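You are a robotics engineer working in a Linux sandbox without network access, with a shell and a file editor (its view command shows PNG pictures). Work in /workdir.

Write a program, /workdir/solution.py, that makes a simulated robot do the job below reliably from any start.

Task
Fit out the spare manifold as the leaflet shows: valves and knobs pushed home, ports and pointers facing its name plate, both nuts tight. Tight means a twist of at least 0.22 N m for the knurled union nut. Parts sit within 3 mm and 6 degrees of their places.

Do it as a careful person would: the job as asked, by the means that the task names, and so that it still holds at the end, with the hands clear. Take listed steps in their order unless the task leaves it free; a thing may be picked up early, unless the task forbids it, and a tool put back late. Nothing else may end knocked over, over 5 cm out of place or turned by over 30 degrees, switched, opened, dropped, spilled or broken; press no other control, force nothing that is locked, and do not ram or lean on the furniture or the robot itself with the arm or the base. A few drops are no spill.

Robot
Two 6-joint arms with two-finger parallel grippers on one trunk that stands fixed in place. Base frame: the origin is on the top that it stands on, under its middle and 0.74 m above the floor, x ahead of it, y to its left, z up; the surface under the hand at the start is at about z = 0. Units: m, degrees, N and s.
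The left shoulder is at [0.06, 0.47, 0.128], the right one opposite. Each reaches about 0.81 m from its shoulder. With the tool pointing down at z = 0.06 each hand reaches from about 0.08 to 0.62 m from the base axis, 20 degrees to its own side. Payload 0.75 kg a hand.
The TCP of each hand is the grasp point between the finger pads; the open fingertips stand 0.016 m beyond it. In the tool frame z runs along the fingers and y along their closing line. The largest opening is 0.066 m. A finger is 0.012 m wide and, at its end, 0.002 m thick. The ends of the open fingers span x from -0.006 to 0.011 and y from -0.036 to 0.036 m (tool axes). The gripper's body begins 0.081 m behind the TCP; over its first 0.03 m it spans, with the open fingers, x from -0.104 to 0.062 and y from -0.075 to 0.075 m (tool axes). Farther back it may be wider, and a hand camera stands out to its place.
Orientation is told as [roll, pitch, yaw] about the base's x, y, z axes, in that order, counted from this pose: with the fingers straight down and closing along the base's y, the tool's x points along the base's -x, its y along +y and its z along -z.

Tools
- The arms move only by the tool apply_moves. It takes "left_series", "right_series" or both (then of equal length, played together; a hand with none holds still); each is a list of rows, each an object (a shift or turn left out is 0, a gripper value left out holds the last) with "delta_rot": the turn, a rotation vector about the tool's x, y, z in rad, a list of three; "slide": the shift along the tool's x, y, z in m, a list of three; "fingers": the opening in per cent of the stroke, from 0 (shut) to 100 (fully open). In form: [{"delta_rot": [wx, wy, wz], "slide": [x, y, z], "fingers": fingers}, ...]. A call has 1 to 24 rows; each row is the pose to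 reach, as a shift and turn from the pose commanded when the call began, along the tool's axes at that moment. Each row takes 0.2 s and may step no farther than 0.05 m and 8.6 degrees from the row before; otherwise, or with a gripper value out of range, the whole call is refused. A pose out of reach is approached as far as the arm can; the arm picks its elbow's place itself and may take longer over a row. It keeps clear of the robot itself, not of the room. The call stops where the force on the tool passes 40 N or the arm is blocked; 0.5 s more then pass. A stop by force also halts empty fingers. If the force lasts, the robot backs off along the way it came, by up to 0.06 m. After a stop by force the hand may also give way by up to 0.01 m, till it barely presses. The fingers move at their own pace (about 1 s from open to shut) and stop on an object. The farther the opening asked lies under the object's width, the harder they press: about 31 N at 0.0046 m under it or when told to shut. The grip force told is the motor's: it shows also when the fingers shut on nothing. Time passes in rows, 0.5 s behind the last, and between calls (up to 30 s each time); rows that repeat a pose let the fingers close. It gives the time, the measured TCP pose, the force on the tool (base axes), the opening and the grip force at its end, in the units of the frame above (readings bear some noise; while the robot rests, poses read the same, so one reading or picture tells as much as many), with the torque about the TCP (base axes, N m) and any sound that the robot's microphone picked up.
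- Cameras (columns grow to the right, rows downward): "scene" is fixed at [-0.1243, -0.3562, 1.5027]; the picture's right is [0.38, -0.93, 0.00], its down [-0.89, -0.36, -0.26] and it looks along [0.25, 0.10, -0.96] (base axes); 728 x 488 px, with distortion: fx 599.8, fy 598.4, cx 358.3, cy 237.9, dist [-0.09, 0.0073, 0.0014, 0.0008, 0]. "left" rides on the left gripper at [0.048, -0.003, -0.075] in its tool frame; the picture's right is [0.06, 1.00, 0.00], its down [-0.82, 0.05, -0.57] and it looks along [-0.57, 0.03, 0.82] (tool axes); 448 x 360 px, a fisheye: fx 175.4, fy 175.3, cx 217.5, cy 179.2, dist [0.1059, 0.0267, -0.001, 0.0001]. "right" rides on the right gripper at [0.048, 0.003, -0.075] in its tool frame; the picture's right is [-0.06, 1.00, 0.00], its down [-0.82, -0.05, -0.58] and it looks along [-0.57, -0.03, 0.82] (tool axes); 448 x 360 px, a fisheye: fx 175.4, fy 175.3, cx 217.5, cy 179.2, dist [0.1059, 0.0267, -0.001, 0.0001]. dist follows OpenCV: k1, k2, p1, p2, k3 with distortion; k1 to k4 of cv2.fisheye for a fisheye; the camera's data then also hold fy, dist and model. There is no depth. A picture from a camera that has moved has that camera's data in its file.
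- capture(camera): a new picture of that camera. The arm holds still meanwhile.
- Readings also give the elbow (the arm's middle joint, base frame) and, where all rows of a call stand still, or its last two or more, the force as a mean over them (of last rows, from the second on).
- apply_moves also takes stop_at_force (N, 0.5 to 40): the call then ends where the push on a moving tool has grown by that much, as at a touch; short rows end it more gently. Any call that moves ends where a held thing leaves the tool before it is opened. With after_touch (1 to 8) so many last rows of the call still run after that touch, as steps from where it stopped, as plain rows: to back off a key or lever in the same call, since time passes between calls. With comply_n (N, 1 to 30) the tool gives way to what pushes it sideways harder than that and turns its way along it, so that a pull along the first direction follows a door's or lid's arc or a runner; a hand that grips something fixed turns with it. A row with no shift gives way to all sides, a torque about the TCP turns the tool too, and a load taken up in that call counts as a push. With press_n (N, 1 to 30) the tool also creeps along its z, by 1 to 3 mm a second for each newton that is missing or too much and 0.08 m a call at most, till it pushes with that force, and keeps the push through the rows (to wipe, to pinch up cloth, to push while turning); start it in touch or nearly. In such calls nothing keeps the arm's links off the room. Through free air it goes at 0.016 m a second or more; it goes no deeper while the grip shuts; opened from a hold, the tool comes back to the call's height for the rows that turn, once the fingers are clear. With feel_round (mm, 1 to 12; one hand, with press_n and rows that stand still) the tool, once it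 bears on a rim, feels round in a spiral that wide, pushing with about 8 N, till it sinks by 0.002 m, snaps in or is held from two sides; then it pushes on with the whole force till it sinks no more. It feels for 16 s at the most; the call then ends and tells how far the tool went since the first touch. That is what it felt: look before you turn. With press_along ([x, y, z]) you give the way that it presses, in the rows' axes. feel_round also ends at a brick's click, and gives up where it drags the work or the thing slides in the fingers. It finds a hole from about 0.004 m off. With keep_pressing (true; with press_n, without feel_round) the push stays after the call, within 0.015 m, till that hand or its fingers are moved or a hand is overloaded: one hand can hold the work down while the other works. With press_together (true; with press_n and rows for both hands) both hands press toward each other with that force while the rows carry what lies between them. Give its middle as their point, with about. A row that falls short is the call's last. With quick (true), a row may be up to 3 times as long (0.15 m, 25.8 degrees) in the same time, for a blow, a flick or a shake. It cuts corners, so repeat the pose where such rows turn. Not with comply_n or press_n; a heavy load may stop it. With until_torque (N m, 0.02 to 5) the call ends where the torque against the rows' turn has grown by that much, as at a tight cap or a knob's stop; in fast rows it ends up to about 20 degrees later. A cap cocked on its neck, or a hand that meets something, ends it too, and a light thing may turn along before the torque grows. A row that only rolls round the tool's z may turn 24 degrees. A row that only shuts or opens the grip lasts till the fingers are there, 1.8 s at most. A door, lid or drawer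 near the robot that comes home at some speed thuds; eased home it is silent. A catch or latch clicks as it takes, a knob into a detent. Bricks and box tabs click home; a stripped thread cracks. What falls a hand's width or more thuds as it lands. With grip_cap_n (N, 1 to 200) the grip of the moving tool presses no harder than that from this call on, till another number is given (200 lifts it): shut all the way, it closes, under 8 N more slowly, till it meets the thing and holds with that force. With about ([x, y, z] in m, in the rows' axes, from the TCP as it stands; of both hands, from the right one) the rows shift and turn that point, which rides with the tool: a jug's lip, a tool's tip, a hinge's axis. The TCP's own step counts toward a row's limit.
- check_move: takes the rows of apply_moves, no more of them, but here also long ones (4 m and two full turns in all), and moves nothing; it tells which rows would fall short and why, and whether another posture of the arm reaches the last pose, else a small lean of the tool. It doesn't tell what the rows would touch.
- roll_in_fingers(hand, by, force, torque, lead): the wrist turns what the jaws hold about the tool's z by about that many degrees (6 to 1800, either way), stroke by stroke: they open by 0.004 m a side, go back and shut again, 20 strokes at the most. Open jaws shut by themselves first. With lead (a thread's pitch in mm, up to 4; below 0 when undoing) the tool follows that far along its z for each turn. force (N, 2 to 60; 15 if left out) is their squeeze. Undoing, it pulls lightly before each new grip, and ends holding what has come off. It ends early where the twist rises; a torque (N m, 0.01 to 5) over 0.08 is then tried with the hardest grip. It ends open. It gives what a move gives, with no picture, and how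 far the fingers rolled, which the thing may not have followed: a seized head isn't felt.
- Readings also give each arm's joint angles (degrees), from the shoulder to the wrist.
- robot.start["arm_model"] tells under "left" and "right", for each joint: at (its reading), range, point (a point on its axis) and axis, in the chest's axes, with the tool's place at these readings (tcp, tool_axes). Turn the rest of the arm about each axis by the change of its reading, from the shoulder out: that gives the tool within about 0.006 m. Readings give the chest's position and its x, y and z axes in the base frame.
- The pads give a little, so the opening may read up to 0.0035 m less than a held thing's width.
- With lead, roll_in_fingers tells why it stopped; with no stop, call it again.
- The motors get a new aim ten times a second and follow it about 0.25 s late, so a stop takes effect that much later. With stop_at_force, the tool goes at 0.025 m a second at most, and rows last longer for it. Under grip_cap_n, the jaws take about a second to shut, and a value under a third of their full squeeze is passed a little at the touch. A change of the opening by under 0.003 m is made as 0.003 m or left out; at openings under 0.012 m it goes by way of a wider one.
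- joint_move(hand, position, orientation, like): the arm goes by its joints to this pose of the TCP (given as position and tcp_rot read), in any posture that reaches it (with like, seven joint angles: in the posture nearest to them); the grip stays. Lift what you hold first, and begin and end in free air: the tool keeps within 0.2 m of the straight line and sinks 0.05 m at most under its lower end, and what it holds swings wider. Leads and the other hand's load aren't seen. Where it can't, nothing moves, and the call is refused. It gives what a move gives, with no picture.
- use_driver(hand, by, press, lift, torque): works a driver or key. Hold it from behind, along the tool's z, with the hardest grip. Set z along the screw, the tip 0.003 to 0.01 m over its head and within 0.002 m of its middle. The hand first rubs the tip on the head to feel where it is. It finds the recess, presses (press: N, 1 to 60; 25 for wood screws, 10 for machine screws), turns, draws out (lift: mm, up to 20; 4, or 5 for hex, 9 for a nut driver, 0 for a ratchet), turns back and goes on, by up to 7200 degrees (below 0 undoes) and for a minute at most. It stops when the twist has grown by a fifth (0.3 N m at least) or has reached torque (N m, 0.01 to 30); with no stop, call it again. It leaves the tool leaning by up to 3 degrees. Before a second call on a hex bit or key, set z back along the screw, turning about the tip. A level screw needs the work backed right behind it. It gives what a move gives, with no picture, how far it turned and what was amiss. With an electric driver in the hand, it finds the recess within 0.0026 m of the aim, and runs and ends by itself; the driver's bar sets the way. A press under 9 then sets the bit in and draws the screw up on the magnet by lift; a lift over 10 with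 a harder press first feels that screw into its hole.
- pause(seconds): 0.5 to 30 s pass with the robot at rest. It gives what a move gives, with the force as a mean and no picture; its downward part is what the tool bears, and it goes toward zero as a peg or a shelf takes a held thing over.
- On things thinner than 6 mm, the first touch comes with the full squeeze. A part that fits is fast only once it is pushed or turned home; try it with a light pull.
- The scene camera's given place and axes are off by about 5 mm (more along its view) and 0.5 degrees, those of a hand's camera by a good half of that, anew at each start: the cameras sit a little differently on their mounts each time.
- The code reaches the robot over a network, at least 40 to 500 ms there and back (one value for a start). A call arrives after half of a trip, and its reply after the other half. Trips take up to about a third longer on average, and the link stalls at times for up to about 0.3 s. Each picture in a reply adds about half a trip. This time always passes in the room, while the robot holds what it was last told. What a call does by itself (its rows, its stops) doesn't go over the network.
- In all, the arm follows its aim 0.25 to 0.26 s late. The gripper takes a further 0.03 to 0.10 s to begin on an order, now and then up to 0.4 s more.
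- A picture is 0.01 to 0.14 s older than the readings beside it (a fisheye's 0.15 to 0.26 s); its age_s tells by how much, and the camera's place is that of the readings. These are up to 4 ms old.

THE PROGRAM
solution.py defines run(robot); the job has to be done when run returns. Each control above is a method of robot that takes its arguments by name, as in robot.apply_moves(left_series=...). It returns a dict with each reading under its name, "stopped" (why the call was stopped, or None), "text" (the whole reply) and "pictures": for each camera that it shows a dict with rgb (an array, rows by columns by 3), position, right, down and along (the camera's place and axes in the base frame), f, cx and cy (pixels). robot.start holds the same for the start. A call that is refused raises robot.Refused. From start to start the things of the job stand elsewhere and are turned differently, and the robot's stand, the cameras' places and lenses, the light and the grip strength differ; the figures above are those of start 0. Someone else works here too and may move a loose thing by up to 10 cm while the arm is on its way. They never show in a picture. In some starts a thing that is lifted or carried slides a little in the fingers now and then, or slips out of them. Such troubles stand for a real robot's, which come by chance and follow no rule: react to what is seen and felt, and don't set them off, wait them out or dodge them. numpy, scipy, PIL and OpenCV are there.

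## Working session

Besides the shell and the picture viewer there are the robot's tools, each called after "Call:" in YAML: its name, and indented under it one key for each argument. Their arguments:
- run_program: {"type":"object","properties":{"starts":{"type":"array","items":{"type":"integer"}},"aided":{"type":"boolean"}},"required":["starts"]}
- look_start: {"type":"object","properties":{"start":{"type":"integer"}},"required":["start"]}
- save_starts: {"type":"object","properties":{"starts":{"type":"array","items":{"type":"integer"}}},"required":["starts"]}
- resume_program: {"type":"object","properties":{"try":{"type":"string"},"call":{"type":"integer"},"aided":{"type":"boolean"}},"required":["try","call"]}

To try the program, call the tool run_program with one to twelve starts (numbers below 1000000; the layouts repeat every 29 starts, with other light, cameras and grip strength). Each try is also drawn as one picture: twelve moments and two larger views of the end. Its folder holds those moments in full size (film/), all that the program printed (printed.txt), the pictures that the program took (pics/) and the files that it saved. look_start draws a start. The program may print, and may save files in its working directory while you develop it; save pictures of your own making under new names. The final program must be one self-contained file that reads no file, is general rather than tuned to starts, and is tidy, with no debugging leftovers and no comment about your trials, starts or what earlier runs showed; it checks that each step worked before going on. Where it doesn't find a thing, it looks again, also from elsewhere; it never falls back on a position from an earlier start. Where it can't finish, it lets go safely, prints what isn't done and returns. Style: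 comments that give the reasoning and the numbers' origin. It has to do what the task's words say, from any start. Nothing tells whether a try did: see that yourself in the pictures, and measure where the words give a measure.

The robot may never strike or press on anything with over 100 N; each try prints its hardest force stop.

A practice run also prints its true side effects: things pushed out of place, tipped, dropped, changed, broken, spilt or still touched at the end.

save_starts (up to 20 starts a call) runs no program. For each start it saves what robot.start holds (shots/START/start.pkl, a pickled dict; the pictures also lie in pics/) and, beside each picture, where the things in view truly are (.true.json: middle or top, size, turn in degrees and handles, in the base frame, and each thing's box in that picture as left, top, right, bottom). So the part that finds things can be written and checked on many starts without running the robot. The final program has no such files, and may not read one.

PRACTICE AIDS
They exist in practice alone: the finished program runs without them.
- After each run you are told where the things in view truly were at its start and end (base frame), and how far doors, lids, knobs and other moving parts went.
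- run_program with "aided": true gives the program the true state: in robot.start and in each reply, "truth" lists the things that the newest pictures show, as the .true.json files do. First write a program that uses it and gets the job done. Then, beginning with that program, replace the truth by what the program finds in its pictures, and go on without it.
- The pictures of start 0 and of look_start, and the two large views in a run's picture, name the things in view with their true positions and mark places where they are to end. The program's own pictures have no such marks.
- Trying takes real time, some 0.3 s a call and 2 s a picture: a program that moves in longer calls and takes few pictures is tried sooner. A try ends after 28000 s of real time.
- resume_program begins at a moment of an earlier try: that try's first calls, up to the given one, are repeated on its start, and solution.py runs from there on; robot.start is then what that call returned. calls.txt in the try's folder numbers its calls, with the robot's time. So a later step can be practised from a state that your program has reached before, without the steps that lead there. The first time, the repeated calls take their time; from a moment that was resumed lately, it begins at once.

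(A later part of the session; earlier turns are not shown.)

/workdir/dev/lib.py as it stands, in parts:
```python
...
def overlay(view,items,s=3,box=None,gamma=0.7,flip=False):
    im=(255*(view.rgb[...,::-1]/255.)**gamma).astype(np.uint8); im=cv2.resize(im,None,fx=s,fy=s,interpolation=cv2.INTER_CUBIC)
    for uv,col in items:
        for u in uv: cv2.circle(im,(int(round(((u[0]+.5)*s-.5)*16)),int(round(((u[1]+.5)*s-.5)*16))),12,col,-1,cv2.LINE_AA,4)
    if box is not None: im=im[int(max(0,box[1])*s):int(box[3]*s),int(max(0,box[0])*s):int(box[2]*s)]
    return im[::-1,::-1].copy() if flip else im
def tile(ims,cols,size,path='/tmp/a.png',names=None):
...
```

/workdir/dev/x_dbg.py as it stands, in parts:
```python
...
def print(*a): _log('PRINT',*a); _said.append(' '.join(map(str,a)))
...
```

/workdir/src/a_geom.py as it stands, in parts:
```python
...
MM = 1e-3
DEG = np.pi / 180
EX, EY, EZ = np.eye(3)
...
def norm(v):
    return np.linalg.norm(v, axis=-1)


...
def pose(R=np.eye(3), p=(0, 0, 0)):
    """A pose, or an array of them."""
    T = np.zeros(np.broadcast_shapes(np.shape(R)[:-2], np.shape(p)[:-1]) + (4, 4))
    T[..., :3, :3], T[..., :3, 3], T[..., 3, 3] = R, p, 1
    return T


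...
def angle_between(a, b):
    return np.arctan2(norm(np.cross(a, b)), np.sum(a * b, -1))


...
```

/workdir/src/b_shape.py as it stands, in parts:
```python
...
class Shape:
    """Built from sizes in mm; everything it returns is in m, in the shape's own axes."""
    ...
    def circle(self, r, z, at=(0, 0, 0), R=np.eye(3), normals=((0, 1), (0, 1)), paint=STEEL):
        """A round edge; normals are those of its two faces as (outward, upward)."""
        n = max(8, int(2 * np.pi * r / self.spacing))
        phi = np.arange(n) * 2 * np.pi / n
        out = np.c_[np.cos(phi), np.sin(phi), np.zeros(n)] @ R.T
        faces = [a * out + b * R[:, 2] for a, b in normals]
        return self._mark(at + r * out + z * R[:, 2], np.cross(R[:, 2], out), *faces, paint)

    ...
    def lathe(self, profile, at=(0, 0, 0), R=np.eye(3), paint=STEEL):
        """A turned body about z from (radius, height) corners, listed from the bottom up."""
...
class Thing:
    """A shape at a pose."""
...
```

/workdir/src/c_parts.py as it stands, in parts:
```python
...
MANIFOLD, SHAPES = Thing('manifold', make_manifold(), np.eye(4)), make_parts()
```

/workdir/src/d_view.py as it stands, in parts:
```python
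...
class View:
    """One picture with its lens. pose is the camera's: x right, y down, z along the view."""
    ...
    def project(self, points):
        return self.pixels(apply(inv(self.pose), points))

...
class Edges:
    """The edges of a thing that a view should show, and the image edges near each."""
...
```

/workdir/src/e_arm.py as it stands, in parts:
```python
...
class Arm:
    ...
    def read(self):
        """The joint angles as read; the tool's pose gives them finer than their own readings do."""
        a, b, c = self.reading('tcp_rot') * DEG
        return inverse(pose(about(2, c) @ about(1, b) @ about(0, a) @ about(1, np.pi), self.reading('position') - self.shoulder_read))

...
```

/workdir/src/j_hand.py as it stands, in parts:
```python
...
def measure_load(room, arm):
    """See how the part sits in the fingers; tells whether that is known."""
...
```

```bash
cd /workdir; sed -n 140,289p src/g_find.py; grep -n "def look" -A28 src/e_arm.py; cat /tmp/harvest.log | wc -l
```

```text
def visible(view, part, others):
    """The share of the part that nothing hides from the view."""
    points = part.skin[::5]
    shown = view.shows(view.project(points)) & ((points - view.eye) @ view.pose[:3, 2] > 0)
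    return np.mean(shown & ~hidden([*others, *view.arms], view.eye, points)) if shown.any() else 0.0


def sharpest(views, part, others, count=3):
    """The views that show the part largest and most of it."""
    sizes = [view.focal[0] / norm(part.middle - view.eye) for view in views]
    rated = [(size * visible(view, part, others) ** 2, view) for size, view in zip(sizes, views) if size > 350]
    rated.sort(key=lambda pair: -pair[0])
    return [view for rating, view in rated[:count] if rating > max(150, 0.4 * rated[0][0])]


def colour_match(view, part, others):
    """How well the paints in and round the part's outline agree with the picture (0 to 1)."""
    corners = view.project(part.skin)
    low, high = corners.min(0) - 5, corners.max(0) + 5
    step = max(1.0, (high - low).max() / 40)
    uv = np.dstack(np.meshgrid(*(np.arange(a, b, step) for a, b in zip(low, high))))
    rays = view.rays(uv.reshape(-1, 2))
    seen = part.shape.paints_seen(apply(inv(part.pose), view.eye), rays @ part.pose[:3, :3]).reshape(uv.shape[:2])
    depths = first_hits([*others, *view.arms], view.eye, rays, MM).reshape(seen.shape)
    usable = view.shows(uv) & (depths > norm(part.middle - view.eye))
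    # Beside the part, a paint may as well belong to a neighbour.
    beside = cv2.dilate((seen >= 0).astype(np.uint8), np.ones((7, 7))) > 0
    beside &= (seen >= 0) | (view.eye[2] + np.minimum(depths, 9) * rays[:, 2].reshape(seen.shape) < 0)
    agree, total = 0.0, 1e-6
    for paint in set(seen[seen > STEEL]) or {STEEL}:
        shown, meant = view.paint_at(paint, uv), seen == paint
        area = usable & (meant if paint == STEEL else beside)
        # A ring's steel middle is all that tells it from a plug's flange.
        bare = 1 - ramp(shown[area & (seen == STEEL) & ~meant].sum() / ((area & (seen == STEEL)).sum() + 1), 0.4, 0.9)
        agree, total = agree + bare * shown[area & meant].sum(), total + np.maximum(shown, meant)[area].sum()
    return agree / total


def rated(views, part, others):
    """The fitted part with its quality: how well both its edges and its paints match the views."""
    part.quality = part.share * np.mean([colour_match(view, part, others) for view in views] or [0])
    return part


def refit(views, part, others, mm, degrees, reaches=(6, 3, 2)):
    """The part fitted to the views, from a pose that is known so well."""
    rolled = np.diag(spread_of(0, (0, 0, 15 * (part.kind == 'knob'))) ** 2)
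    stiffness = np.linalg.inv(np.linalg.inv(loosely(part, mm, degrees)) + rolled)
    part = rated(views, fit(views, part, stiffness, reaches, others), others)
    if part.kind == 'ring' and part.pose[2, 2] < 0:            # both its sides are alike
        part.pose = part.pose @ pitch(np.pi)
    return part


def floors(part, things):
    """The heights of the bench, board or block under points all over the part."""
    heights = np.arange(0, 0.032, 0.5 * MM)
    solid = gaps(part.skin[::4, None] * (1, 1, 0) + heights[:, None] * EZ, [t for t in things if t.kind not in SHAPES]) < 0
    return np.where(solid[:, -1], 0, (solid * heights).max(1))


def at_rest(part, things):
    """The part in the nearest of its rests, on the bench or on the board or block that lies under most of it."""
    up = part.pose[2, :3]
    rests = np.array([rest for rest, _ in RESTS[part.kind]])
    # A knob lies at any roll at which its pointer keeps off the bench.
    if is_round(part.kind) or part.kind == 'knob' and up[0] > -0.45:
        rests = rests @ yaw(heading(rests[:, 2]) - heading(up))
    rest = rests[np.argmax(rests[:, 2, :3] @ up)]
    rested = part.at(pose(part.pose[:3, :3] @ swing(rest[2, :3], up), rest[2, 3] * EZ))
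    rested.pose[:2, 3] = (part.middle - rested.middle)[:2]
    rested.pose[2, 3] += np.median(floors(rested, things))
    return rested


def bedded(part, eye, things):
    """The part's pose, moved along the sight from that eye till it neither floats nor is sunk into what it lies on.
    A sight tells the distance to some 5 mm; more than 8 mm is no error, as with a knob's stem in a hole."""
    sunk, floats = floors(part, things).min() - part.skin[:, 2].min(), gaps(part.skin, things).min()
    rise, sight = sunk * (0 < sunk < 8 * MM) - floats * (0 < floats < 8 * MM), eye - part.middle
    return shift(*sight * rise / sight[2]) @ part.pose


def sureness(part):
    """1 for a fit that is just good enough to be trusted."""
    return part.quality / SURE[part.kind]


def shaken(views, guess, others):
    """Fits that begin well away from the guess."""
    tries = sweep(views, guess, shift(*guess.middle), spread_of((7, 7, 3), 16), others, 2000) if views else []
    return [refit(views, part, others, 4, 10, (4, 3, 2)) for part in tries[:3]]


def recognise(views, guesses, others, earlier=None):
    """The best fit of the guesses, which all lie at one place, and of an earlier fit."""
    guesses = [at_rest(guess, others) for guess in guesses + [earlier] * bool(earlier)]
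    views = sharpest(views, earlier or guesses[0], others)
    fitted = []

    def add_resting(part):
        fitted.append(refit(views, at_rest(part, others), others, (5, 5, 1), (2, 2, 12)))

    def add_leaning(part):
        """Only a part that touches something, or was put so, can be out of its rests; such a fit has to be clearly the better one."""
        if part is earlier or gaps(part.skin, others, bench=False).min() < 4 * MM:
            fitted.append(refit(views, part, others, 4, 10))
            fitted[-1].quality *= 0.95

    def best():
        return max(fitted, key=lambda part: sureness(part) * possible(part, others))

    for guess in guesses:
        add_resting(guess)
    for part in [best()] + [earlier] * bool(earlier):
        add_leaning(part)
    for guess in [None, *guesses, None]:
        if 0.3 < sureness(best()) < 1.05:
            for part in shaken(views, guess or best(), others):
                add_resting(part)
                add_leaning(part)
    if best().kind == 'nut':                   # only the size of the hole tells its ends apart
        over = best().at(best().pose @ shift(z=2 * SHAPES['nut'].bounds[0][2]) @ pitch(np.pi))
        add_resting(over)
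        add_leaning(over)
    return best()


def on_bench(part):
    """The middle of a valve that stands on the block is 68 mm up; that of a seated ring, 92 mm."""
    return part.middle[2] < 0.075


def has_gone(views, part, others):
    """Whether a part on the bench is missing from views that are near enough and would show it whole."""
    views = [view for view in views if norm(part.middle - view.eye) < 0.35 and visible(view, part, others) > 0.9]
    views = sharpest(views, part, others)
    return on_bench(part) and bool(views) and sureness(refit(views, part, others, 3, 5)) < 0.45


def possible(part, others):
    """Whether the part, as fitted, keeps out of the bench and the others; a knob's stem may stand in a hole."""
    if not on_bench(part):                     # on the manifold, unlike parts go into and over each other
        return all(norm(other.middle - part.middle) > 0.02 for other in others if other.kind == part.kind)
    if gaps(part.middle, [other for other in others if other.kind in SHAPES], bench=False) < 0:
        return False
    solid = part.shape.skin[:, 2] >= 0 if part.kind == 'knob' else slice(None)
    depths = np.minimum(gaps(part.skin, others, bench=False), part.skin[:, 2] + 2 * MM)[solid]
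    return np.mean(depths < -2 * MM) < 0.12
220:    def look(self):
221-        """A picture from this hand, with the fingers masked; the arm must have come to rest."""
222-        view = View(self.link.picture(self.name))
223-        view.arm, view.read, view.arms = self, self.read, [self.body(with_hand=False)]
224-        self.local = np.eye(4)
225-        self.place_camera(view)
226-        view.clear[338:] = 0                     # the palm
227-        for side in (1, -1):
228-            corners = (FINGER_OUTLINE * MM + EY * self.width / 2) * [1, side, 1]
229-            outline = np.linspace(corners, np.roll(corners, -1, 0), 8, axis=1).reshape(-1, 3)
230-            uv = np.round(view.pixels(apply(inv(nudged(self.mount, self.errors[9:])), outline))).astype(np.int32)
231-            cv2.fillPoly(view.clear, [uv], 0)
232-            cv2.polylines(view.clear, [uv], True, 0, 6)
233-        return view
234-
235-    def calibrate(self, view, seen):
236-        """Take in how this view showed the manifold, and solve for the arm's errors anew."""
237-        camera = inv(seen.pose) @ view.pose
238-        covariance = np.linalg.inv(carry(camera).T @ seen.information @ carry(camera) + known_to(50, 20))
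239-        # The model of constant joint errors holds to about 0.5 mm and 0.15 degrees.
240-        covariance += np.diag(spread_of(0.5, 0.15) ** 2)
241-        self.sightings.append((view.read, camera, np.linalg.cholesky(np.linalg.inv(covariance)).T))
242-        del self.sightings[10:-24]               # the survey's, which lie wide apart, and the newest stay
243-        read, cameras, weights = (np.array(column) for column in zip(*self.sightings))
244-        expected = np.r_[np.full(6, 2.5 * DEG), np.full(3, 10 * MM), spread_of(0.4, 0.15)]
245-        for _ in range(4):                       # Gauss-Newton, in units of the expected errors, soft on outliers
246-            D = inv(cameras) @ self.cameras(read, self.errors + np.vstack([np.zeros(15), np.diag(expected) / 100]))
247-            misfits = (weights @ np.concatenate([D[..., :3, 3], sine_vector(D[..., :3, :3])], -1)[..., None]).reshape(16, -1)
248-            J = (misfits[1:] - misfits[0]) * 100
6
```

```bash
cd /workdir/dev; cat > held.py <<'EOF'
"""offline trial of measure_load on the harvested in-hand looks"""
from lib import *
import types
def view_of(e):
    f,c,d=e['lens']; T=e['cam']
    v=View({'rgb':cv2.imdecode(e['rgb'],-1),'f':f[0],'fy':f[1],'cx':c[0],'cy':c[1],'dist':d,'model':'fisheye','right':T[:3,0],'down':T[:3,1],'along':T[:3,2],'position':T[:3,3]})
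    v.clear=cv2.imdecode(e['clear'],-1); return v
def carries(kinds=None,pattern='*'):
    for f in sorted(glob.glob('/workdir/cache/held/%s.pkl'%pattern)):
        L=pickle.load(open(f,'rb')); run=os.path.basename(f)[:-4]
        for c in sorted({e['carry'] for e in L}):
            E=[e for e in L if e['carry']==c]
            if not kinds or E[0]['kind'] in kinds: yield run,E
def error(e,T):
    """T: part's pose in the tool; gives mm vector and tilt difference"""
    t=e['truth']
    if not t: return np.full(3,np.nan),np.nan
    p=Thing(e['kind'],SHAPES[e['kind']],e['tool']@T)
    return (p.middle-t['at'])/MM, angle_between(p.pose[:3,2],EZ)/DEG-t.get('tilt',np.nan)
def stage(E):
    e=E[0]; arm=types.SimpleNamespace(load=Thing(e['kind'],SHAPES[e['kind']],e['before'].copy()),sight=None,grip=lambda w:None)
    room=types.SimpleNamespace()
    for e in E:
        arm.tool,arm.width,arm.grasp=e['tool'],e['width'],e['grasp']; v=view_of(e)
        room.look=lambda a,v=v:v; room.things=lambda e=e:[MANIFOLD]+[Thing(k,SHAPES[k],T) for k,T in e['things']]
        yield e,room,arm,v
def lean(e): return angle_between(e['grasp']['pose'][:3,2],-e['grasp']['band'][:3,2])/DEG
EOF
cat > t70.py <<'EOF'
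from held import *
for run,E in carries(sys.argv[1].split(',')):
    for i,e in enumerate(E):
        d,t=error(e,e['after']); print(run,e['n'],e['kind'],'lean %.0f'%lean(e),i,'sunk',e['sunk'],'w %.1f'%(e['width']/MM),'err',d,'%.0f'%t,{k:v for k,v in e['truth'].items() if k in('tilt','turn','yaw')} if e['truth'] else None, 'z %.0f'%(e['tool'][2,3]/MM))
EOF
export OMP_NUM_THREADS=1; python t70.py nipple | head -40; python - <<'EOF'
import pickle,glob
L=pickle.load(open(sorted(glob.glob('/workdir/cache/held/*.pkl'))[0],'rb')); print(L[0]['truth'])
EOF
```

```text
039_start338 130 nipple lean 15 0 sunk 0 w 12.4 err [ 0.35 -0.03  0.41] 0 {'yaw': -180.0, 'tilt': 0} z 83
039_start338 133 nipple lean 15 1 sunk 0 w 12.4 err [ 0.41 -0.24  0.11] 0 {'yaw': -165.0, 'tilt': 0} z 147
039_start338 136 nipple lean 15 2 sunk 0 w 12.4 err [0.35 0.36 0.47] -1 {'yaw': -165.0, 'tilt': 1} z 145
039_start339 172 nipple lean 15 0 sunk 0 w 12.2 err [-0.04 -0.11 -0.5 ] 0 {'yaw': 105.0, 'tilt': 0} z 84
039_start339 175 nipple lean 15 1 sunk 0 w 12.2 err [-0.38 -0.01  1.54] 0 {'yaw': 51.0, 'tilt': 0} z 148
039_start339 177 nipple lean 15 2 sunk 0 w 12.2 err [ 0.33 -0.5   0.92] -1 {'yaw': 50.0, 'tilt': 1} z 146
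039_start340 131 nipple lean 0 0 sunk 0 w 12.3 err [-0.94 -2.01  1.19] 1 {'yaw': 43.0, 'tilt': 0} z 83
039_start340 135 nipple lean 0 1 sunk 0 w 12.3 err [-1.43  0.84 -1.5 ] 0 {'yaw': -93.0, 'tilt': 2} z 142
039_start340 139 nipple lean 0 2 sunk 0 w 12.3 err [-1.38  0.16 -1.61] -1 {'yaw': -92.0, 'tilt': 1} z 146
039_start341 142 nipple lean 0 0 sunk 0 w 12.6 err [-0.03 -0.43  6.01] 1 {'yaw': 16.0, 'tilt': 0} z 82
039_start341 145 nipple lean 0 1 sunk 0 w 12.6 err [-0.57  0.74  5.23] -1 {'yaw': -89.0, 'tilt': 1} z 143
039_start341 147 nipple lean 0 2 sunk 0 w 12.3 err [-0.83  0.99  5.83] -1 {'yaw': -80.0, 'tilt': 1} z 144
039_start341 154 nipple lean 0 3 sunk 1 w 12.3 err [-0.9   0.53  5.51] -9 {'yaw': 177.0, 'tilt': 9} z 144
039_start341 156 nipple lean 0 4 sunk 1 w 12.3 err [0.18 0.4  0.53] 1 {'yaw': 177.0, 'tilt': 9} z 143
039_start342 119 nipple lean 15 0 sunk 0 w 12.4 err [-0.5   0.4  -0.48] 0 {'yaw': -132.0, 'tilt': 0} z 82
039_start342 123 nipple lean 15 1 sunk 0 w 12.4 err [-0.12 -0.73 -1.56] 0 {'yaw': -8.0, 'tilt': 0} z 144
039_start342 126 nipple lean 15 2 sunk 0 w 12.4 err [ 0.09 -0.55 -2.38] 0 {'yaw': -8.0, 'tilt': 0} z 145
039_start343 124 nipple lean 0 0 sunk 0 w 12.5 err [ 0.59  0.4  -0.93] 1 {'yaw': -75.0, 'tilt': 0} z 79
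039_start343 127 nipple lean 0 1 sunk 0 w 12.5 err [ 0.93  3.34 -0.18] 19 {'yaw': -30.0, 'tilt': 1} z 145
039_start343 131 nipple lean 0 2 sunk 0 w 12.5 err [0.77 2.67 1.86] -19 {'yaw': -30.0, 'tilt': 19} z 145
039_start343 138 nipple lean 0 3 sunk 1 w 12.5 err [-0.27 -0.59  0.62] 0 {'yaw': -152.0, 'tilt': 6} z 145
039_start343 141 nipple lean 0 4 sunk 1 w 12.5 err [ 0.36 -0.58  0.31] 0 {'yaw': -153.0, 'tilt': 0} z 143
{'name': 'centring ring', 'centre': [0.269, 0.21, 0.063], 'size': [0.026, 0.026, 0.012], 'yaw': -70.0, 'tilt': 0, 'foot_top_z': [0.056, 0.069], 'at': array([-0.011,  0.33 ,  0.063])}
```

```bash
sleep 570; wc -l /tmp/harvest.log
```

```text
16 /tmp/harvest.log
```

```bash
cd /workdir; cat src/e_arm.py | sed -n 1,219p
```

```text
# ---------------------------------------------------------------------------------------------
# The arms: kinematics, calibration on the manifold, and moves that allow for the joints' friction.
# ---------------------------------------------------------------------------------------------

UPPER_ARM, FOREARM, HAND = np.array([0.05955, 0, 0.3]), 0.3, 0.1997        # from robot.start['arm_model']
# The joints' ranges, narrowed by the 5 degrees that a reading may be off and away from the
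# stretched elbow and the straight wrist, where small moves of the tool need large ones of the joints.
LOWEST, HIGHEST = np.array([-165, -95, 16, -150, 14, -168]) * DEG, np.array([165, 64, 168, 150, 120, 168]) * DEG
FULL_OPENING = 0.0659
PARKED = shift(0.24, 0, 0.17) @ pitch(np.pi)     # the tool at rest: straight ahead of the shoulder, well above the bench
CAMERA_MOUNTS = {'left': pose(rot(np.array([-28.14, -26.45, 83.64]) * DEG), (0.04774, -0.0029, -0.075)),
                 'right': pose(rot(np.array([-26.88, -28.6, 90.19]) * DEG), (0.04774, 0.003, -0.075))}
# A finger's corners in tool axes (mm, y from its pad): the two of its tip, and up its two sharp edges.
FINGER_CORNERS = np.array([(9.06, 0.03, 16.3), (-1.1, -0.1, 16.1), (19.75, 24.26, -38), (-27.42, 7.33, -55)])
FINGER_OUTLINE = np.array([(9.3, -0.3, 16.6), (-1.3, -0.4, 16.4), (-27.4, 7, -55), (-25, 6, -80), (-20, 35, -80),
                           (20, 35, -80), (21, 27, -62), (26, 26, -58), (27, 24, -46), (19.8, 24.5, -38)])
PAD_X, TIP_Z = 4.0, 16.4                     # mm; the middle of a fingertip's edge, in tool axes
# The gripper's rail (its face is 73 mm behind the TCP), its motor, camera and wrist, as spheres in tool axes, with 4 mm to spare.
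BODY = np.array([(x, y, -89, 20) for x in (-12, 12) for y in range(-63, 64, 21)]
                + [(x, y, -96, 20) for x in (-89, -65, -40) for y in (-15, 15)]
                + [(48, 0, -88, 24), (-70, 0, -125, 37), (0, 0, -130, 50), (0, 0, -170, 47), (0, 0, -200, 47)]) * MM


def make_keep_out():
    """Round its mast and its arms' feet the robot lets no hand in; these sizes are fitted to what check_move tells.
    Within 10 mm of them it may still hold the hand back, which does no harm: the grasp falls short and another is tried."""
    shape = Shape(40).lathe([(65, 0), (65, 45), (45, 120), (45, 900)])
    for side in (1, -1):
        shape.lathe([(125, 0), (125, 28), (69, 146), (69, 175)], (60, 470 * side, 0))
    return Thing('robot', shape, np.eye(4))


KEEP_OUT = make_keep_out()


def links(q):
    """For arrays of joint angles: the elbow, the wrist and the tool's pose, counted from the shoulder."""
    q = np.moveaxis(q, -1, 0)
    R = about(2, q[0]) @ about(1, q[1])
    elbow = R @ UPPER_ARM
    R = R @ about(1, q[2] - np.pi / 2)
    wrist = elbow + FOREARM * R[..., 0]
    R = R @ about(0, q[3]) @ about(1, q[4]) @ about(0, q[5]) @ about(1, np.pi / 2)
    return elbow, wrist, pose(R, wrist + HAND * R[..., 2])


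def forward(q):
    return links(q)[2]


def inverse(T):
    """The joint angles, elbow up, for arrays of tool poses; out of reach the arm is stretched."""
    x, y, z = np.moveaxis(T[..., :3, 3] - HAND * T[..., :3, 2], -1, 0)
    out, upper = np.hypot(x, y), norm(UPPER_ARM)
    span = np.hypot(out, z)
    rise = np.arctan2(z, out) + np.arccos(np.clip((upper ** 2 + span ** 2 - FOREARM ** 2) / (2 * upper * span), -1, 1))
    waist, shoulder = np.arctan2(y, x), np.arctan2(UPPER_ARM[2], UPPER_ARM[0]) - rise
    dip = np.arctan2(upper * np.sin(rise) - z, out - upper * np.cos(rise))
    M = about(1, -dip) @ about(2, -waist) @ T[..., :3, :3] @ about(1, -np.pi / 2)
    return np.stack([waist, shoulder, dip - shoulder + np.pi / 2, np.arctan2(M[..., 1, 0], -M[..., 2, 0]),
                     np.arccos(np.clip(M[..., 0, 0], -1, 1)), np.arctan2(M[..., 0, 1], M[..., 0, 2])], -1)


def joint_margin(q):
    return np.minimum(q - LOWEST, HIGHEST - q).min(-1)


def strain(q):
    """What a posture costs: little in the middle of the ranges, inf outside them. A nearly
    stretched arm is the least exact, and its friction reads as up to 27 N."""
    margin = joint_margin(q)
    cost = ramp(margin, 14 * DEG, 0) + 2 * ramp(q[..., 2], 42 * DEG, 16 * DEG) + 0.2 * abs(q[..., 3])
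    return np.where(margin < 0, np.inf, cost)


def friction(q):
    """How far each joint sags under its command, and by how much more that has to lead it before it moves.
    Both are fitted to commands and readings, and grow with the levers at which the links' weights hang."""
    elbow, wrist, T = links(q)
    upper, fore, hand = np.array([elbow, wrist - elbow, T[:3, 2]]) @ (np.cos(q[0]), np.sin(q[0]), 0)
    load = 3.3 * upper + 1.84 * fore + 0.14 * hand
    return (np.array([0, 0.21 + load, 2.37 * fore - 0.31, 0, 0.25 * hand, 0]) * DEG,
            np.array([0.14, 0.52 + 0.53 * abs(load), 0.47, 0.19, 0.2, 0.22]) * DEG)


def finger_edges(width):
    s = Shape(1.0)
    for side in (1, -1):
        a, b, c, d = (FINGER_CORNERS + [0, width / MM / 2, 0]) * [1, side, 1]
        for start, end, first, last in ((a, b, 0.12, 0.88), (b, d, 0.03, 0.95), (a, c, 0.03, 0.9)):
            s.line(start + first * (end - start), start + last * (end - start), EX - EZ, EX - EZ)
    return s


# Points on one finger in tool axes (mm, y from its pad); it widens and thickens from the tip on.
FINGER = np.array([(x, y, TIP_Z - back, 0) for back in (0, 4, 8, 13, 19, 26, 34, 43, 54, 66, 80)
                   for x in np.linspace(-1.3 - 0.366 * back, 9.3 + 0.2 * back, 3 if back < 30 else 4)
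                   for y in (0.1 * back, 2 + 0.42 * min(back, 60))])


def fingers_at(width):
    """Both fingers as spheres without radius, for an opening or an array of them."""
    one = FINGER * MM + np.multiply.outer(width, [0, 0.5, 0, 0])[..., None, :]
    return np.concatenate([one, one * [1, -1, 1, 1]], -2)


ROUGH_HAND = np.vstack([fingers_at(0.046)[::7], BODY])


def placed(T, spheres):
    """Points or spheres given in the axes of each of the poses T, in the outer axes."""
    centres, radii = spheres[..., :3] @ np.swapaxes(T[..., :3, :3], -1, -2) + T[..., None, :3, 3], spheres[..., 3:]
    return np.concatenate([centres, np.broadcast_to(radii, centres.shape[:-1] + radii.shape[-1:])], -1)


class Link:
    """The line to the robot; it keeps the newest readings."""

    def __init__(self, robot):
        self.robot, self.readings = robot, robot.start

    def call(self, name, **arguments):
        self.readings = getattr(self.robot, name)(**arguments)
        return self.readings

    def picture(self, camera):
        return self.robot.capture(camera=camera)['pictures'][camera]


class Arm:
    """One arm. Its poses and joint angles are the true ones, in the bench frame, unless named as read."""

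    def __init__(self, link, name):
        self.link, self.name, self.side = link, name, 1 if name == 'left' else -1
        self.shoulder_read = np.array([0.06, 0.47 * self.side, 0.1281])
        self.base = np.eye(4)                    # the robot's base in the bench frame
        self.errors = np.zeros(15)               # of the joints (6), the shoulder's place (3), the camera (6)
        self.sightings = []
        self.local = np.eye(4)                   # what the newest picture adds to them, for this posture
        self.aim = np.eye(4)                     # the commanded pose, which the robot doesn't tell
        self.adrift = True                       # whether a stop, a push or a row out of reach has changed that
        self.load, self.grasp = None, None       # the part in the fingers, at its pose in tool axes, and how it was taken
        self.sight = None                        # the view that gave that pose
        # The fingers show in every picture, and so tell how the camera really sits on the hand.
        view = View(link.robot.start['pictures'][name])
        view.pose = CAMERA_MOUNTS[name]
        fingers = Thing('fingers', finger_edges(self.width), np.eye(4))
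        self.mount = inv(fit([view], fingers, known_to(2.5, 0.2), (16, 10, 6, 4, 2, 2)).pose) @ CAMERA_MOUNTS[name]

    def reading(self, what):
        return np.array(self.link.readings[f'{self.name}_{what}'], float)

    @property
    def width(self):
        return float(self.reading('width'))

    @property
    def read(self):
        """The joint angles as read; the tool's pose gives them finer than their own readings do."""
        a, b, c = self.reading('tcp_rot') * DEG
        return inverse(pose(about(2, c) @ about(1, b) @ about(0, a) @ about(1, np.pi), self.reading('position') - self.shoulder_read))

    @property
    def q(self):
        return self.read + self.errors[:6]

    @property
    def shoulder(self):
        return self.local @ self.base @ shift(*self.shoulder_read + self.errors[6:9])

    @property
    def tool(self):
        return self.shoulder @ forward(self.q)

    def solve(self, T):
        return inverse(inv(self.shoulder) @ T)

    # ----- the room that it takes up

    def foot(self):
        shape = Shape(40).lathe([(111, 0), (111, 22), (72, 22), (72, 175)])
        return Thing('arm', shape, self.base @ shift(*self.shoulder_read[:2]))

    def body(self, with_hand):
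        """The links as they stand now, generously."""
        elbow, wrist, T = links(self.q)
        shape = Shape(40).rod(-0.15 * elbow / MM, 1.15 * elbow / MM, 68).rod(elbow / MM, wrist / MM, 52)
        if with_hand:
            shape.lathe([(50, -240), (112, -150), (112, -78), (70, -60), (42, 18)], T[:3, 3] / MM, T[:3, :3])
        return Thing('arm', shape, self.shoulder)

    def leeway(self, q):
        """How far the hand keeps off the robot itself, which goes by the angles as read. The wrist
        also has to stay ahead of the waist's axis, or the waist would swing round."""
        elbow, wrist, T = links(q - self.errors[:6])
        hand = placed(T, ROUGH_HAND)
        along = np.clip(hand[..., :3] @ elbow[..., None] / (UPPER_ARM @ UPPER_ARM), 0, 1)
        upper_arm = norm(hand[..., :3] - along * elbow[..., None, :]) - hand[..., 3] - 0.07
        ahead = wrist[..., 0] * np.cos(q[..., 0]) + wrist[..., 1] * np.sin(q[..., 0]) - 0.07
        return np.minimum(np.minimum(gaps(hand + np.r_[self.shoulder_read, 0], [KEEP_OUT], bench=False), upper_arm).min(-1), ahead)

    def room_at(self, q, width, things, load=None):
        """How far the arm at these joint angles, with this load (spheres in tool axes), keeps off the things and itself."""
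        elbow, wrist, T = links(q)
        forearm = wrist[..., None, :] + np.array([0.2, 0.45, 0.7])[:, None] * (elbow - wrist)[..., None, :]
        spheres = np.concatenate([placed(T, fingers_at(width)), placed(T, BODY if load is None else np.vstack([BODY, load])),
                                  np.concatenate([forearm, np.full(forearm.shape[:-1] + (1,), 0.05)], -1)], -2)
        return np.minimum(gaps(placed(self.shoulder, spheres), things).min(-1), self.leeway(q))

    # ----- seeing

    def cameras(self, read, errors):
        """The camera's poses for arrays of readings (second index) and of errors (first index)."""
        tools = shift(*(self.shoulder_read + errors[:, None, 6:9]).transpose(2, 0, 1)) @ forward(read + errors[:, None, :6])
        return self.base @ tools @ np.array([nudged(self.mount, e[9:]) for e in errors])[:, None]

    def place_camera(self, view):
        view.pose = self.cameras(view.read[None], self.errors[None])[0, 0]
```

```bash
cd /workdir/dev; cat > t71.py <<'EOF'
from held import *
ims=[];names=[]
for run,E in carries(['nipple']):
    if lean(E[0])>5: continue
    for i,e in enumerate(E[:3]):
        v=view_of(e); p=Thing('nipple',SHAPES['nipple'],e['tool']@e['after']); ed=Edges(v,p)
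        c=v.project(p.middle); ims.append(overlay(v,[(ed.uv,(0,0,255))],s=4,box=(c[0]-45,c[1]-45,c[0]+45,c[1]+45))); d,t=error(e,e['after']); names.append('%s %d e%.1f t%.0f'%(run[:3]+run[9:],i,norm(d),t))
print(len(ims)); tile(ims[:24],6,(300,300),names=names)
EOF
export OMP_NUM_THREADS=1; python t71.py
```

```text
26
```

View /tmp/a.png

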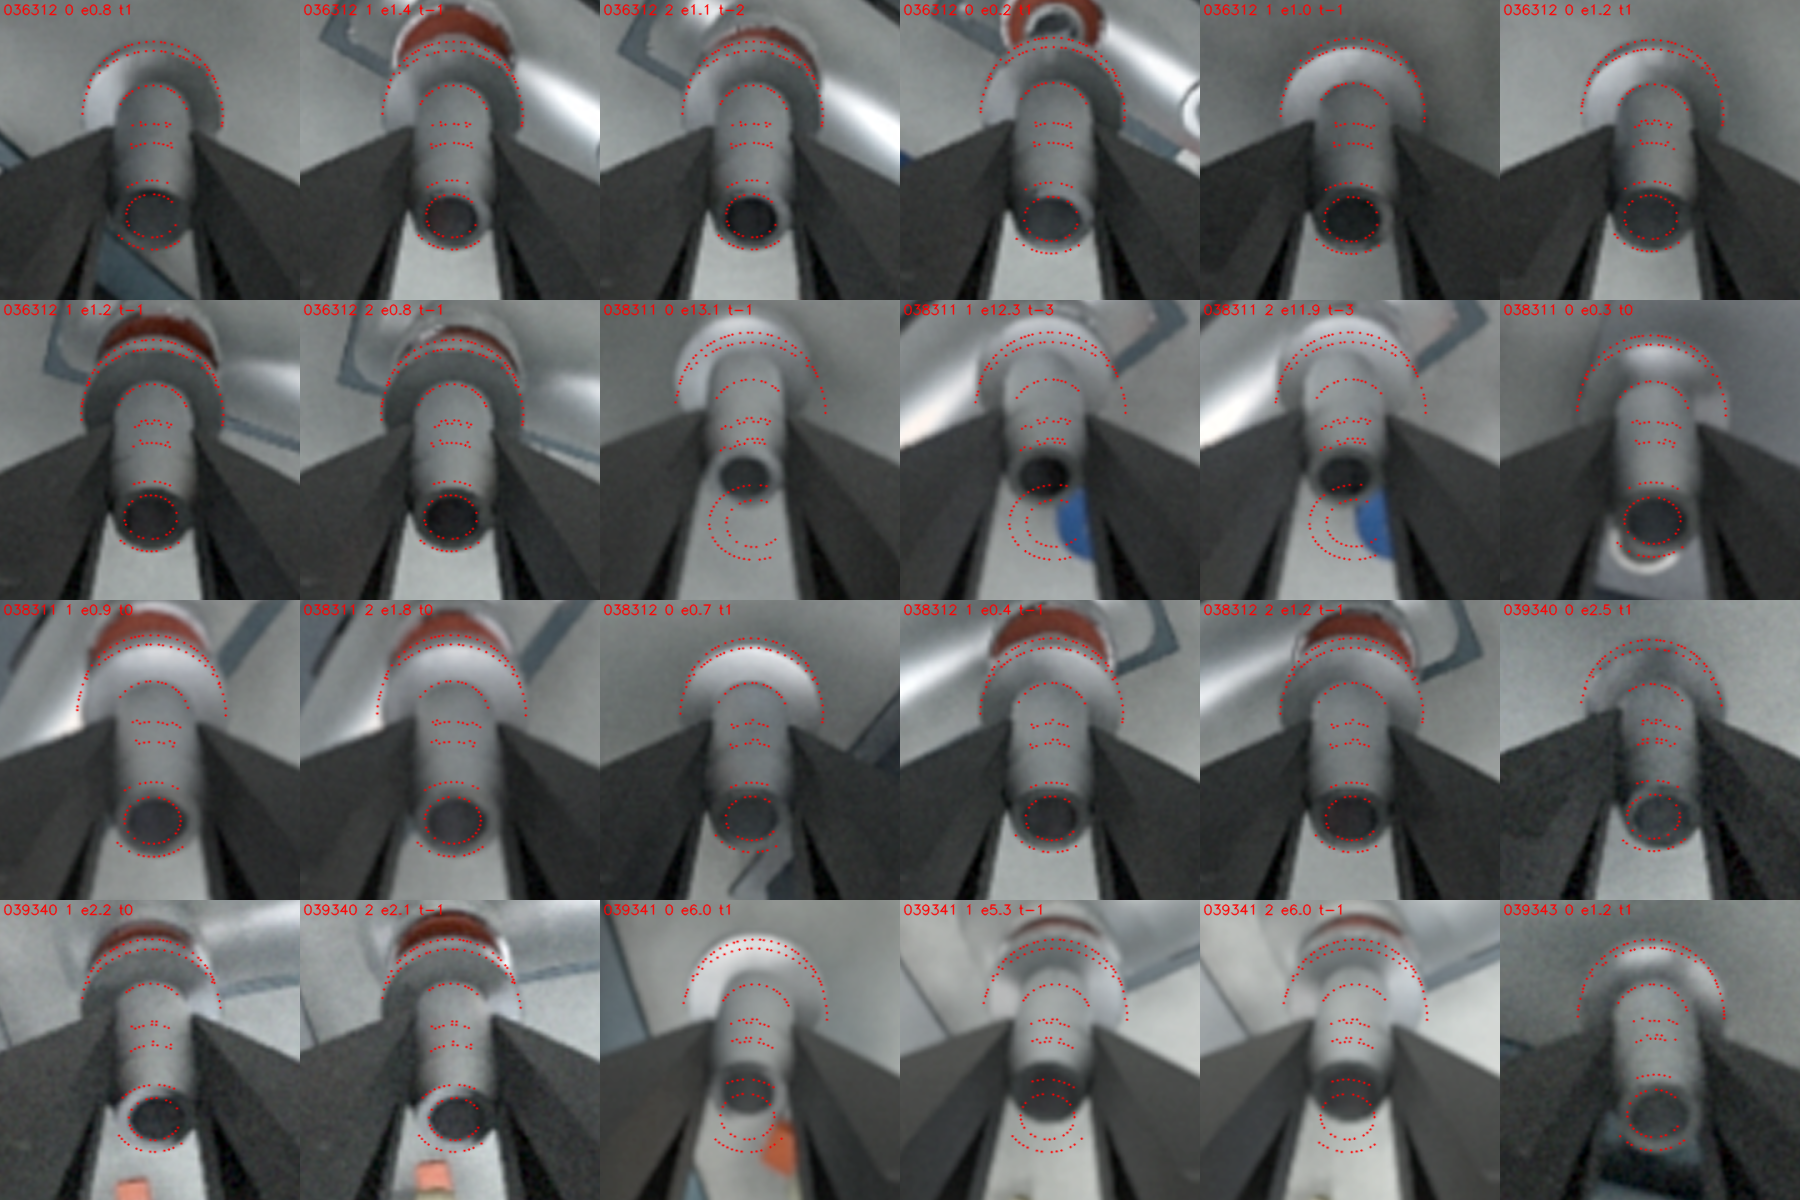

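```bash
cd /workdir/dev; cat > t72.py <<'EOF'
"""python t72.py kinds variantfile [pattern]: errors after each look"""
from held import *
if sys.argv[2]!='-': exec(open(sys.argv[2]).read())
R=[];t0=time.process_time()
for run,E in carries(sys.argv[1].split(','),sys.argv[3] if len(sys.argv)>3 else '*'):
    if not E[0]['truth']: continue
    out=[]
    for e,room,arm,v in stage(E):
        try: ok=measure_load(room,arm)
        except Trouble: break
        d,t=error(e,arm.load.pose); out.append((norm(d),abs(t),ok,arm.sight is v)); R.append(out[-1])
    if any(d>3 or t>5 or not ok for d,t,ok,_ in out): print(run,E[0]['n'],E[0]['kind'],'lean %.0f'%lean(E[0]),' | '.join('%.1f %.0f%s%s'%(d,t,'' if ok else ' NOK','*'*new) for d,t,ok,new in out),flush=True)
R=np.array(R,float); print(len(R),'looks; >3mm',(R[:,0]>3).sum(),'>5deg',(R[:,1]>5).sum(),'median',np.nanmedian(R[:,:2],0),'p90',np.nanpercentile(R[:,:2],90,axis=0),'time %.0f'%(time.process_time()-t0))
EOF
cat > /tmp/v1.py <<'EOF'
SHAPES['nipple']=Shape(0.7).lathe([(13.5, 0), (13.5, 5.8), (6.8, 5.8), (6.8, 15), (6.5,29), (5.9, 40)]).circle(3.7, 40)
EOF
export OMP_NUM_THREADS=1; python t72.py nipple -; python t72.py nipple /tmp/v1.py; wc -l /tmp/harvest.log
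```

```text
038_start311 131 nipple lean 0 13.1 1 | 12.3 3 | 11.9 3 | 9.9 1 | 9.5 2 | 8.4 2 | 8.7 2 | 7.2 1 | 7.2 1 | 4.4 18* | 4.2 19 | 3.1 0* | 3.7 1
039_start341 142 nipple lean 0 6.0 1 | 5.3 1 | 6.0 1 | 5.6 9 | 0.7 1*
039_start343 124 nipple lean 0 1.2 1 | 3.5 19* | 3.3 19 | 0.9 0* | 0.7 0
61 looks; >3mm 19 >5deg 5 median [1.22 0.69] p90 [8.41 2.86] time 5
036_start312 187 nipple lean 0 0.2 1 | 4.4 2*
038_start311 131 nipple lean 0 1.6 0* | 0.8 2 | 0.5 2 | 3.1 2* | 3.8 1 | 4.0 2* | 3.8 2 | 4.0 2* | 4.0 2 | 5.6 2* | 10.8 3* | 8.3 3* | 9.1 2
039_start341 142 nipple lean 0 3.1 2* | 4.0 2 | 3.6 2 | 3.2 0* | 2.9 0
61 looks; >3mm 15 >5deg 0 median [2.12 0.68] p90 [3.97 2.28] time 5
16 /tmp/harvest.log
```

```bash
cd /workdir/dev; cat > t73.py <<'EOF'
from held import *
ims=[];names=[]
for run,E in carries(['nipple']):
    e=E[0]; d,t=error(e,e['after'])
    v=view_of(e); p=Thing('nipple',SHAPES['nipple'],e['tool']@e['after']); ed=Edges(v,p)
    c=v.project(p.middle); ims.append(overlay(v,[(ed.uv[::2],(0,0,255))],s=6,box=(c[0]-45,c[1]-45,c[0]+45,c[1]+45),gamma=.6)); names.append('%s lean%.0f e%.1f t%.0f'%(run[:3]+run[9:],lean(e),norm(d),t))
print(len(ims)); tile(ims[:20],5,(380,380),names=names)
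EOF
export OMP_NUM_THREADS=1; python t73.py; ps aux | grep harvest2 | head -4
```

```text
16
agent    15029  0.0  0.0   3528  2404 ?        S    04:47   0:00 xargs -P2 -n1 python harvest2.py
agent    15414  0.0  0.0   4320  2680 ?        S    05:03   0:00 grep harvest2
```

View /tmp/a.png

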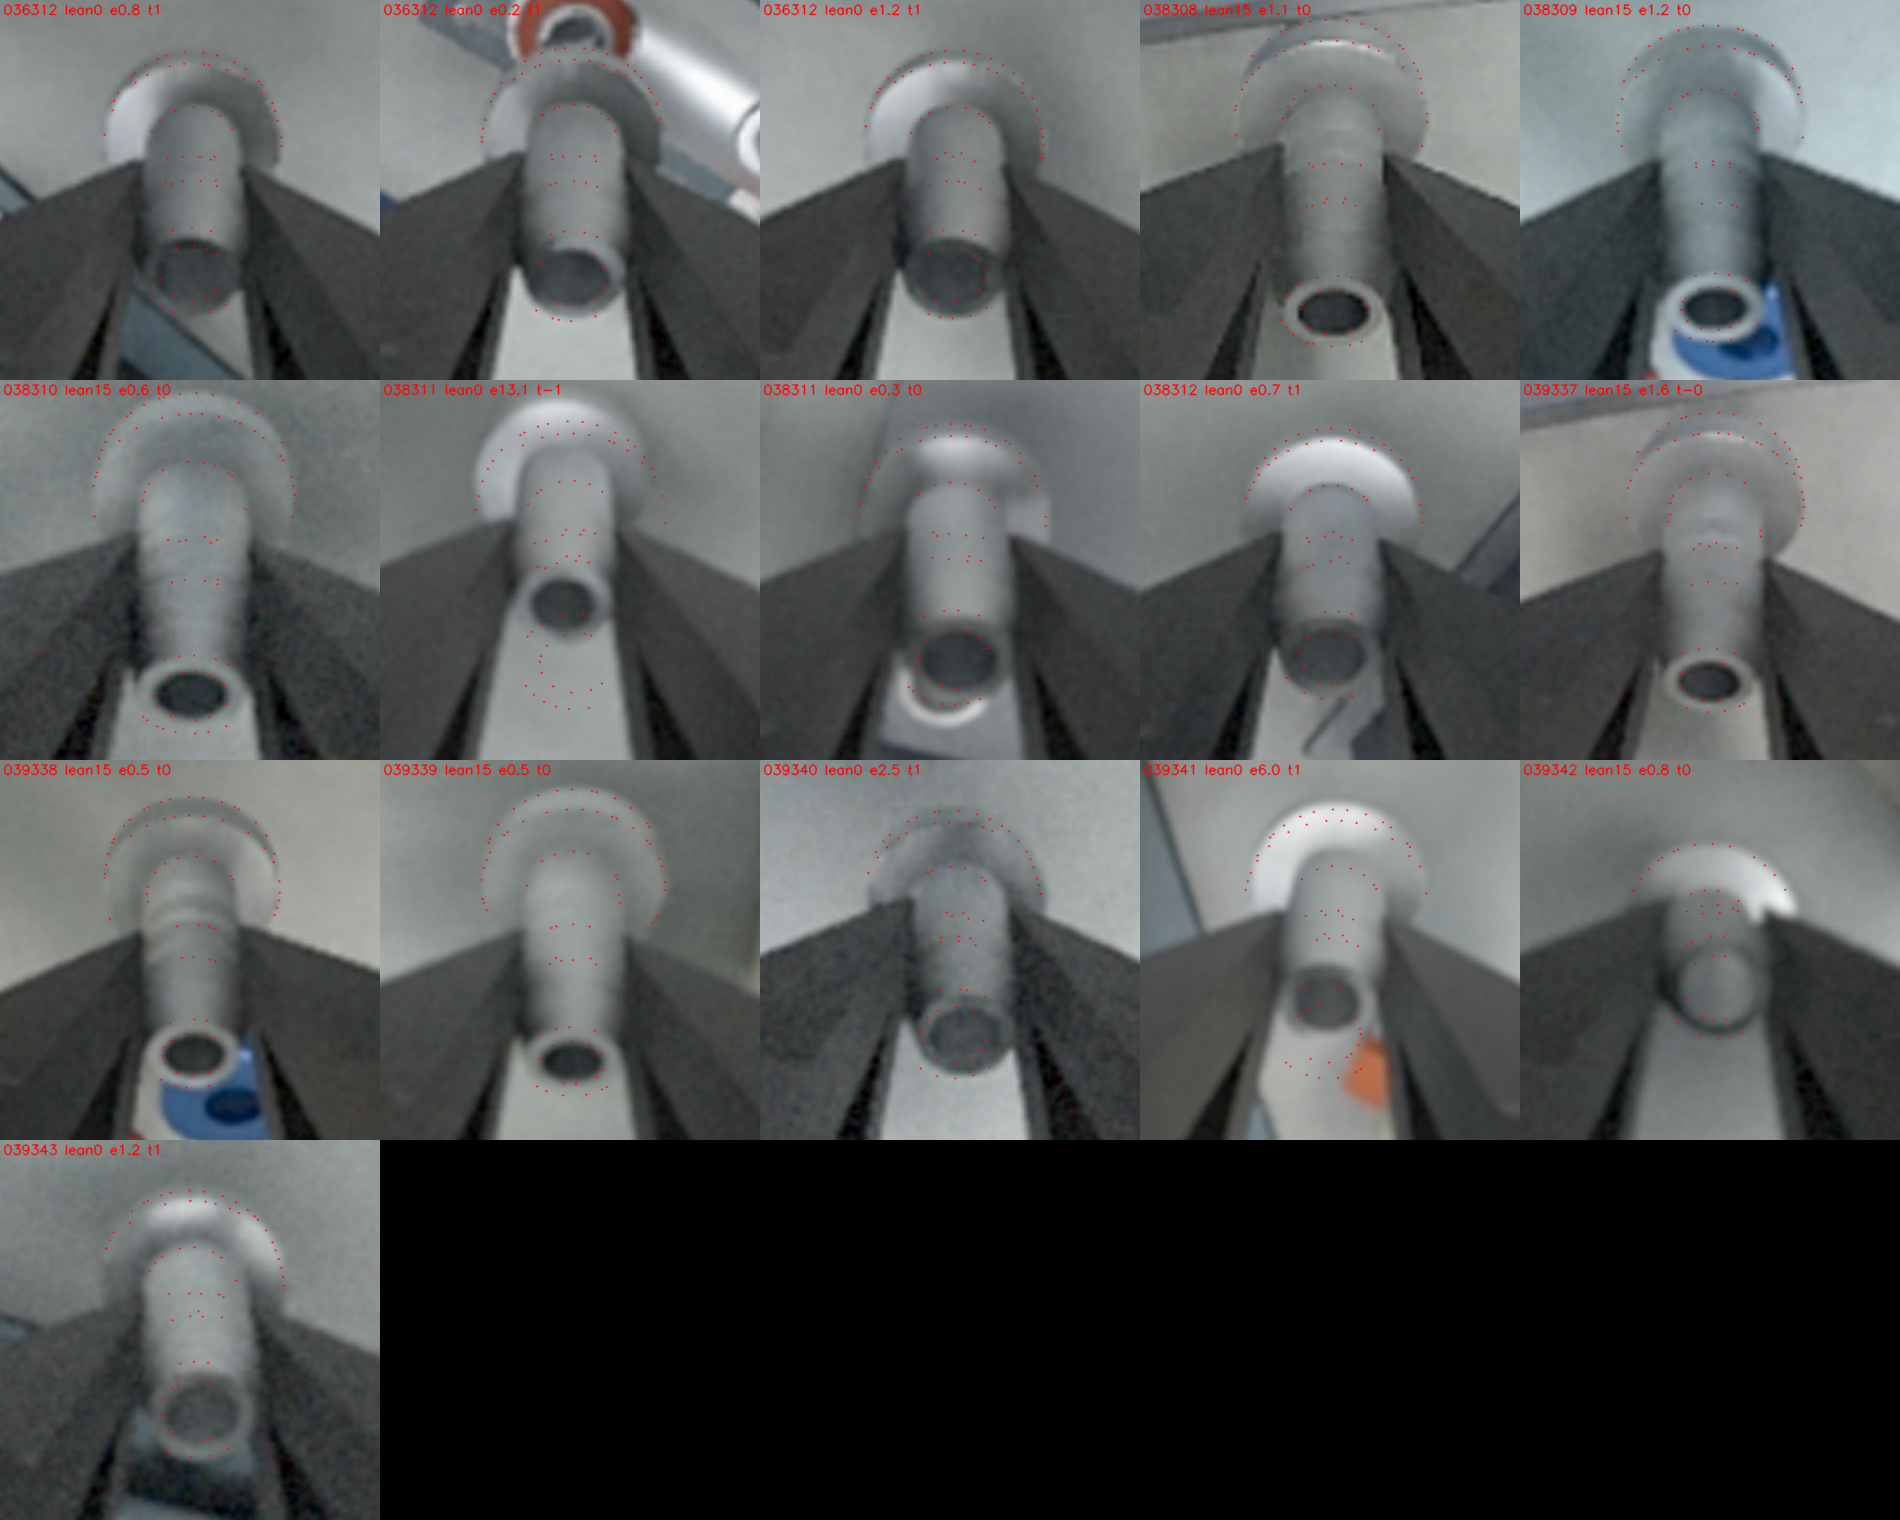

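```bash
sleep 575; wc -l /tmp/harvest.log
```

```text
24 /tmp/harvest.log
```

```bash
sleep 575; wc -l /tmp/harvest.log
```

```text
36 /tmp/harvest.log
```

```bash
sleep 575; wc -l /tmp/harvest.log
```

```text
47 /tmp/harvest.log
```

```bash
sleep 575; wc -l /tmp/harvest.log
```

```text
61 /tmp/harvest.log
```

```bash
cd /workdir/dev; grep error /tmp/harvest.log; ps aux | grep harvest2 | head -3; ls ../cache/held | wc -l; export OMP_NUM_THREADS=1; (python t72.py nipple - > /tmp/o1.txt &  python t72.py nipple /tmp/v1.py > /tmp/o2.txt; wait); cat /tmp/o1.txt; echo; cat /tmp/o2.txt
```

```text
agent    15029  0.0  0.0   3528  2404 ?        S    04:47   0:00 xargs -P2 -n1 python harvest2.py
57
026_start55 134 nipple lean 0 3.6 1* | 1.5 1 | 1.7 1
027_start110 115 nipple lean 30 2.2 0* | 2.3 0 | 3.0 0
027_start112 325 nipple lean 0 11.4 41* | 8.9 30* | 8.5 30
027_start112 372 nipple lean 0 1.2 1 | 3.4 1 | 2.9 1
027_start113 116 nipple lean 0 3.1 1* | 1.0 1 | 1.0 1
028_start110 220 nipple lean 30 5.0 0* | 3.3 1 | 3.6 1
029_start121 170 nipple lean 0 3.0 1* | 2.8 2 | 3.3 2
029_start124 118 nipple lean 0 4.0 1* | 2.7 1 | 2.4 1
036_start308 186 nipple lean 0 2.7 2* | 5.4 1* | 5.3 4
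036_start309 190 nipple lean 0 3.4 1* | 2.3 0
038_start311 131 nipple lean 0 13.1 1 | 12.3 3 | 11.9 3 | 9.9 1 | 9.5 2 | 8.4 2 | 8.7 2 | 7.2 1 | 7.2 1 | 4.4 18* | 4.2 19 | 3.1 0* | 3.7 1
039_start341 142 nipple lean 0 6.0 1 | 5.3 1 | 6.0 1 | 5.6 9 | 0.7 1*
039_start343 124 nipple lean 0 1.2 1 | 3.5 19* | 3.3 19 | 0.9 0* | 0.7 0
247 looks; >3mm 34 >5deg 8 median [1.44 0.7 ] p90 [3.5  1.66] time 25

026_start55 134 nipple lean 0 3.6 1* | 1.6 1 | 1.7 1
027_start109 118 nipple lean 0 1.2 1 | 3.6 2* | 3.7 2
027_start111 143 nipple lean 0 4.7 3* | 3.8 3 | 4.7 3
027_start112 302 nipple lean 0 3.4 1* | 1.5 1 | 2.4 1
027_start112 325 nipple lean 0 3.4 5* | 4.0 6 | 2.4 1*
027_start112 372 nipple lean 0 4.7 2* | 2.2 2 | 2.6 2
027_start112 423 nipple lean 0 4.1 2* | 3.6 2 | 3.9 2
027_start113 116 nipple lean 0 3.1 1* | 1.1 1 | 1.1 1
028_start110 220 nipple lean 30 5.2 1* | 3.5 0 | 3.8 1
028_start112 87 nipple lean 0 8.0 7* | 3.2 2* | 3.2 2
028_start112 199 nipple lean 0 4.2 3* | 3.4 2 | 2.9 0
029_start121 170 nipple lean 0 3.0 1* | 2.8 2 | 3.4 2
029_start124 118 nipple lean 0 4.1 1* | 2.7 1 | 2.4 1
036_start308 163 nipple lean 0 3.4 1* | 3.1 0
036_start308 186 nipple lean 0 2.8 2* | 3.0 2 | 2.9 2
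036_start309 190 nipple lean 0 4.8 2* | 1.8 0
036_start310 221 nipple lean 0 3.5 0* | 1.4 1
036_start312 187 nipple lean 0 0.2 1 | 4.4 2*
038_start311 131 nipple lean 0 1.6 0* | 0.8 2 | 0.5 2 | 3.1 2* | 3.8 1 | 4.0 2* | 3.8 2 | 4.0 2* | 4.0 2 | 5.6 2* | 10.8 3* | 8.3 3* | 9.1 2
039_start341 142 nipple lean 0 3.1 2* | 4.0 2 | 3.6 2 | 3.2 0* | 2.9 0
247 looks; >3mm 44 >5deg 3 median [1.73 0.72] p90 [3.65 2.01] time 23
```

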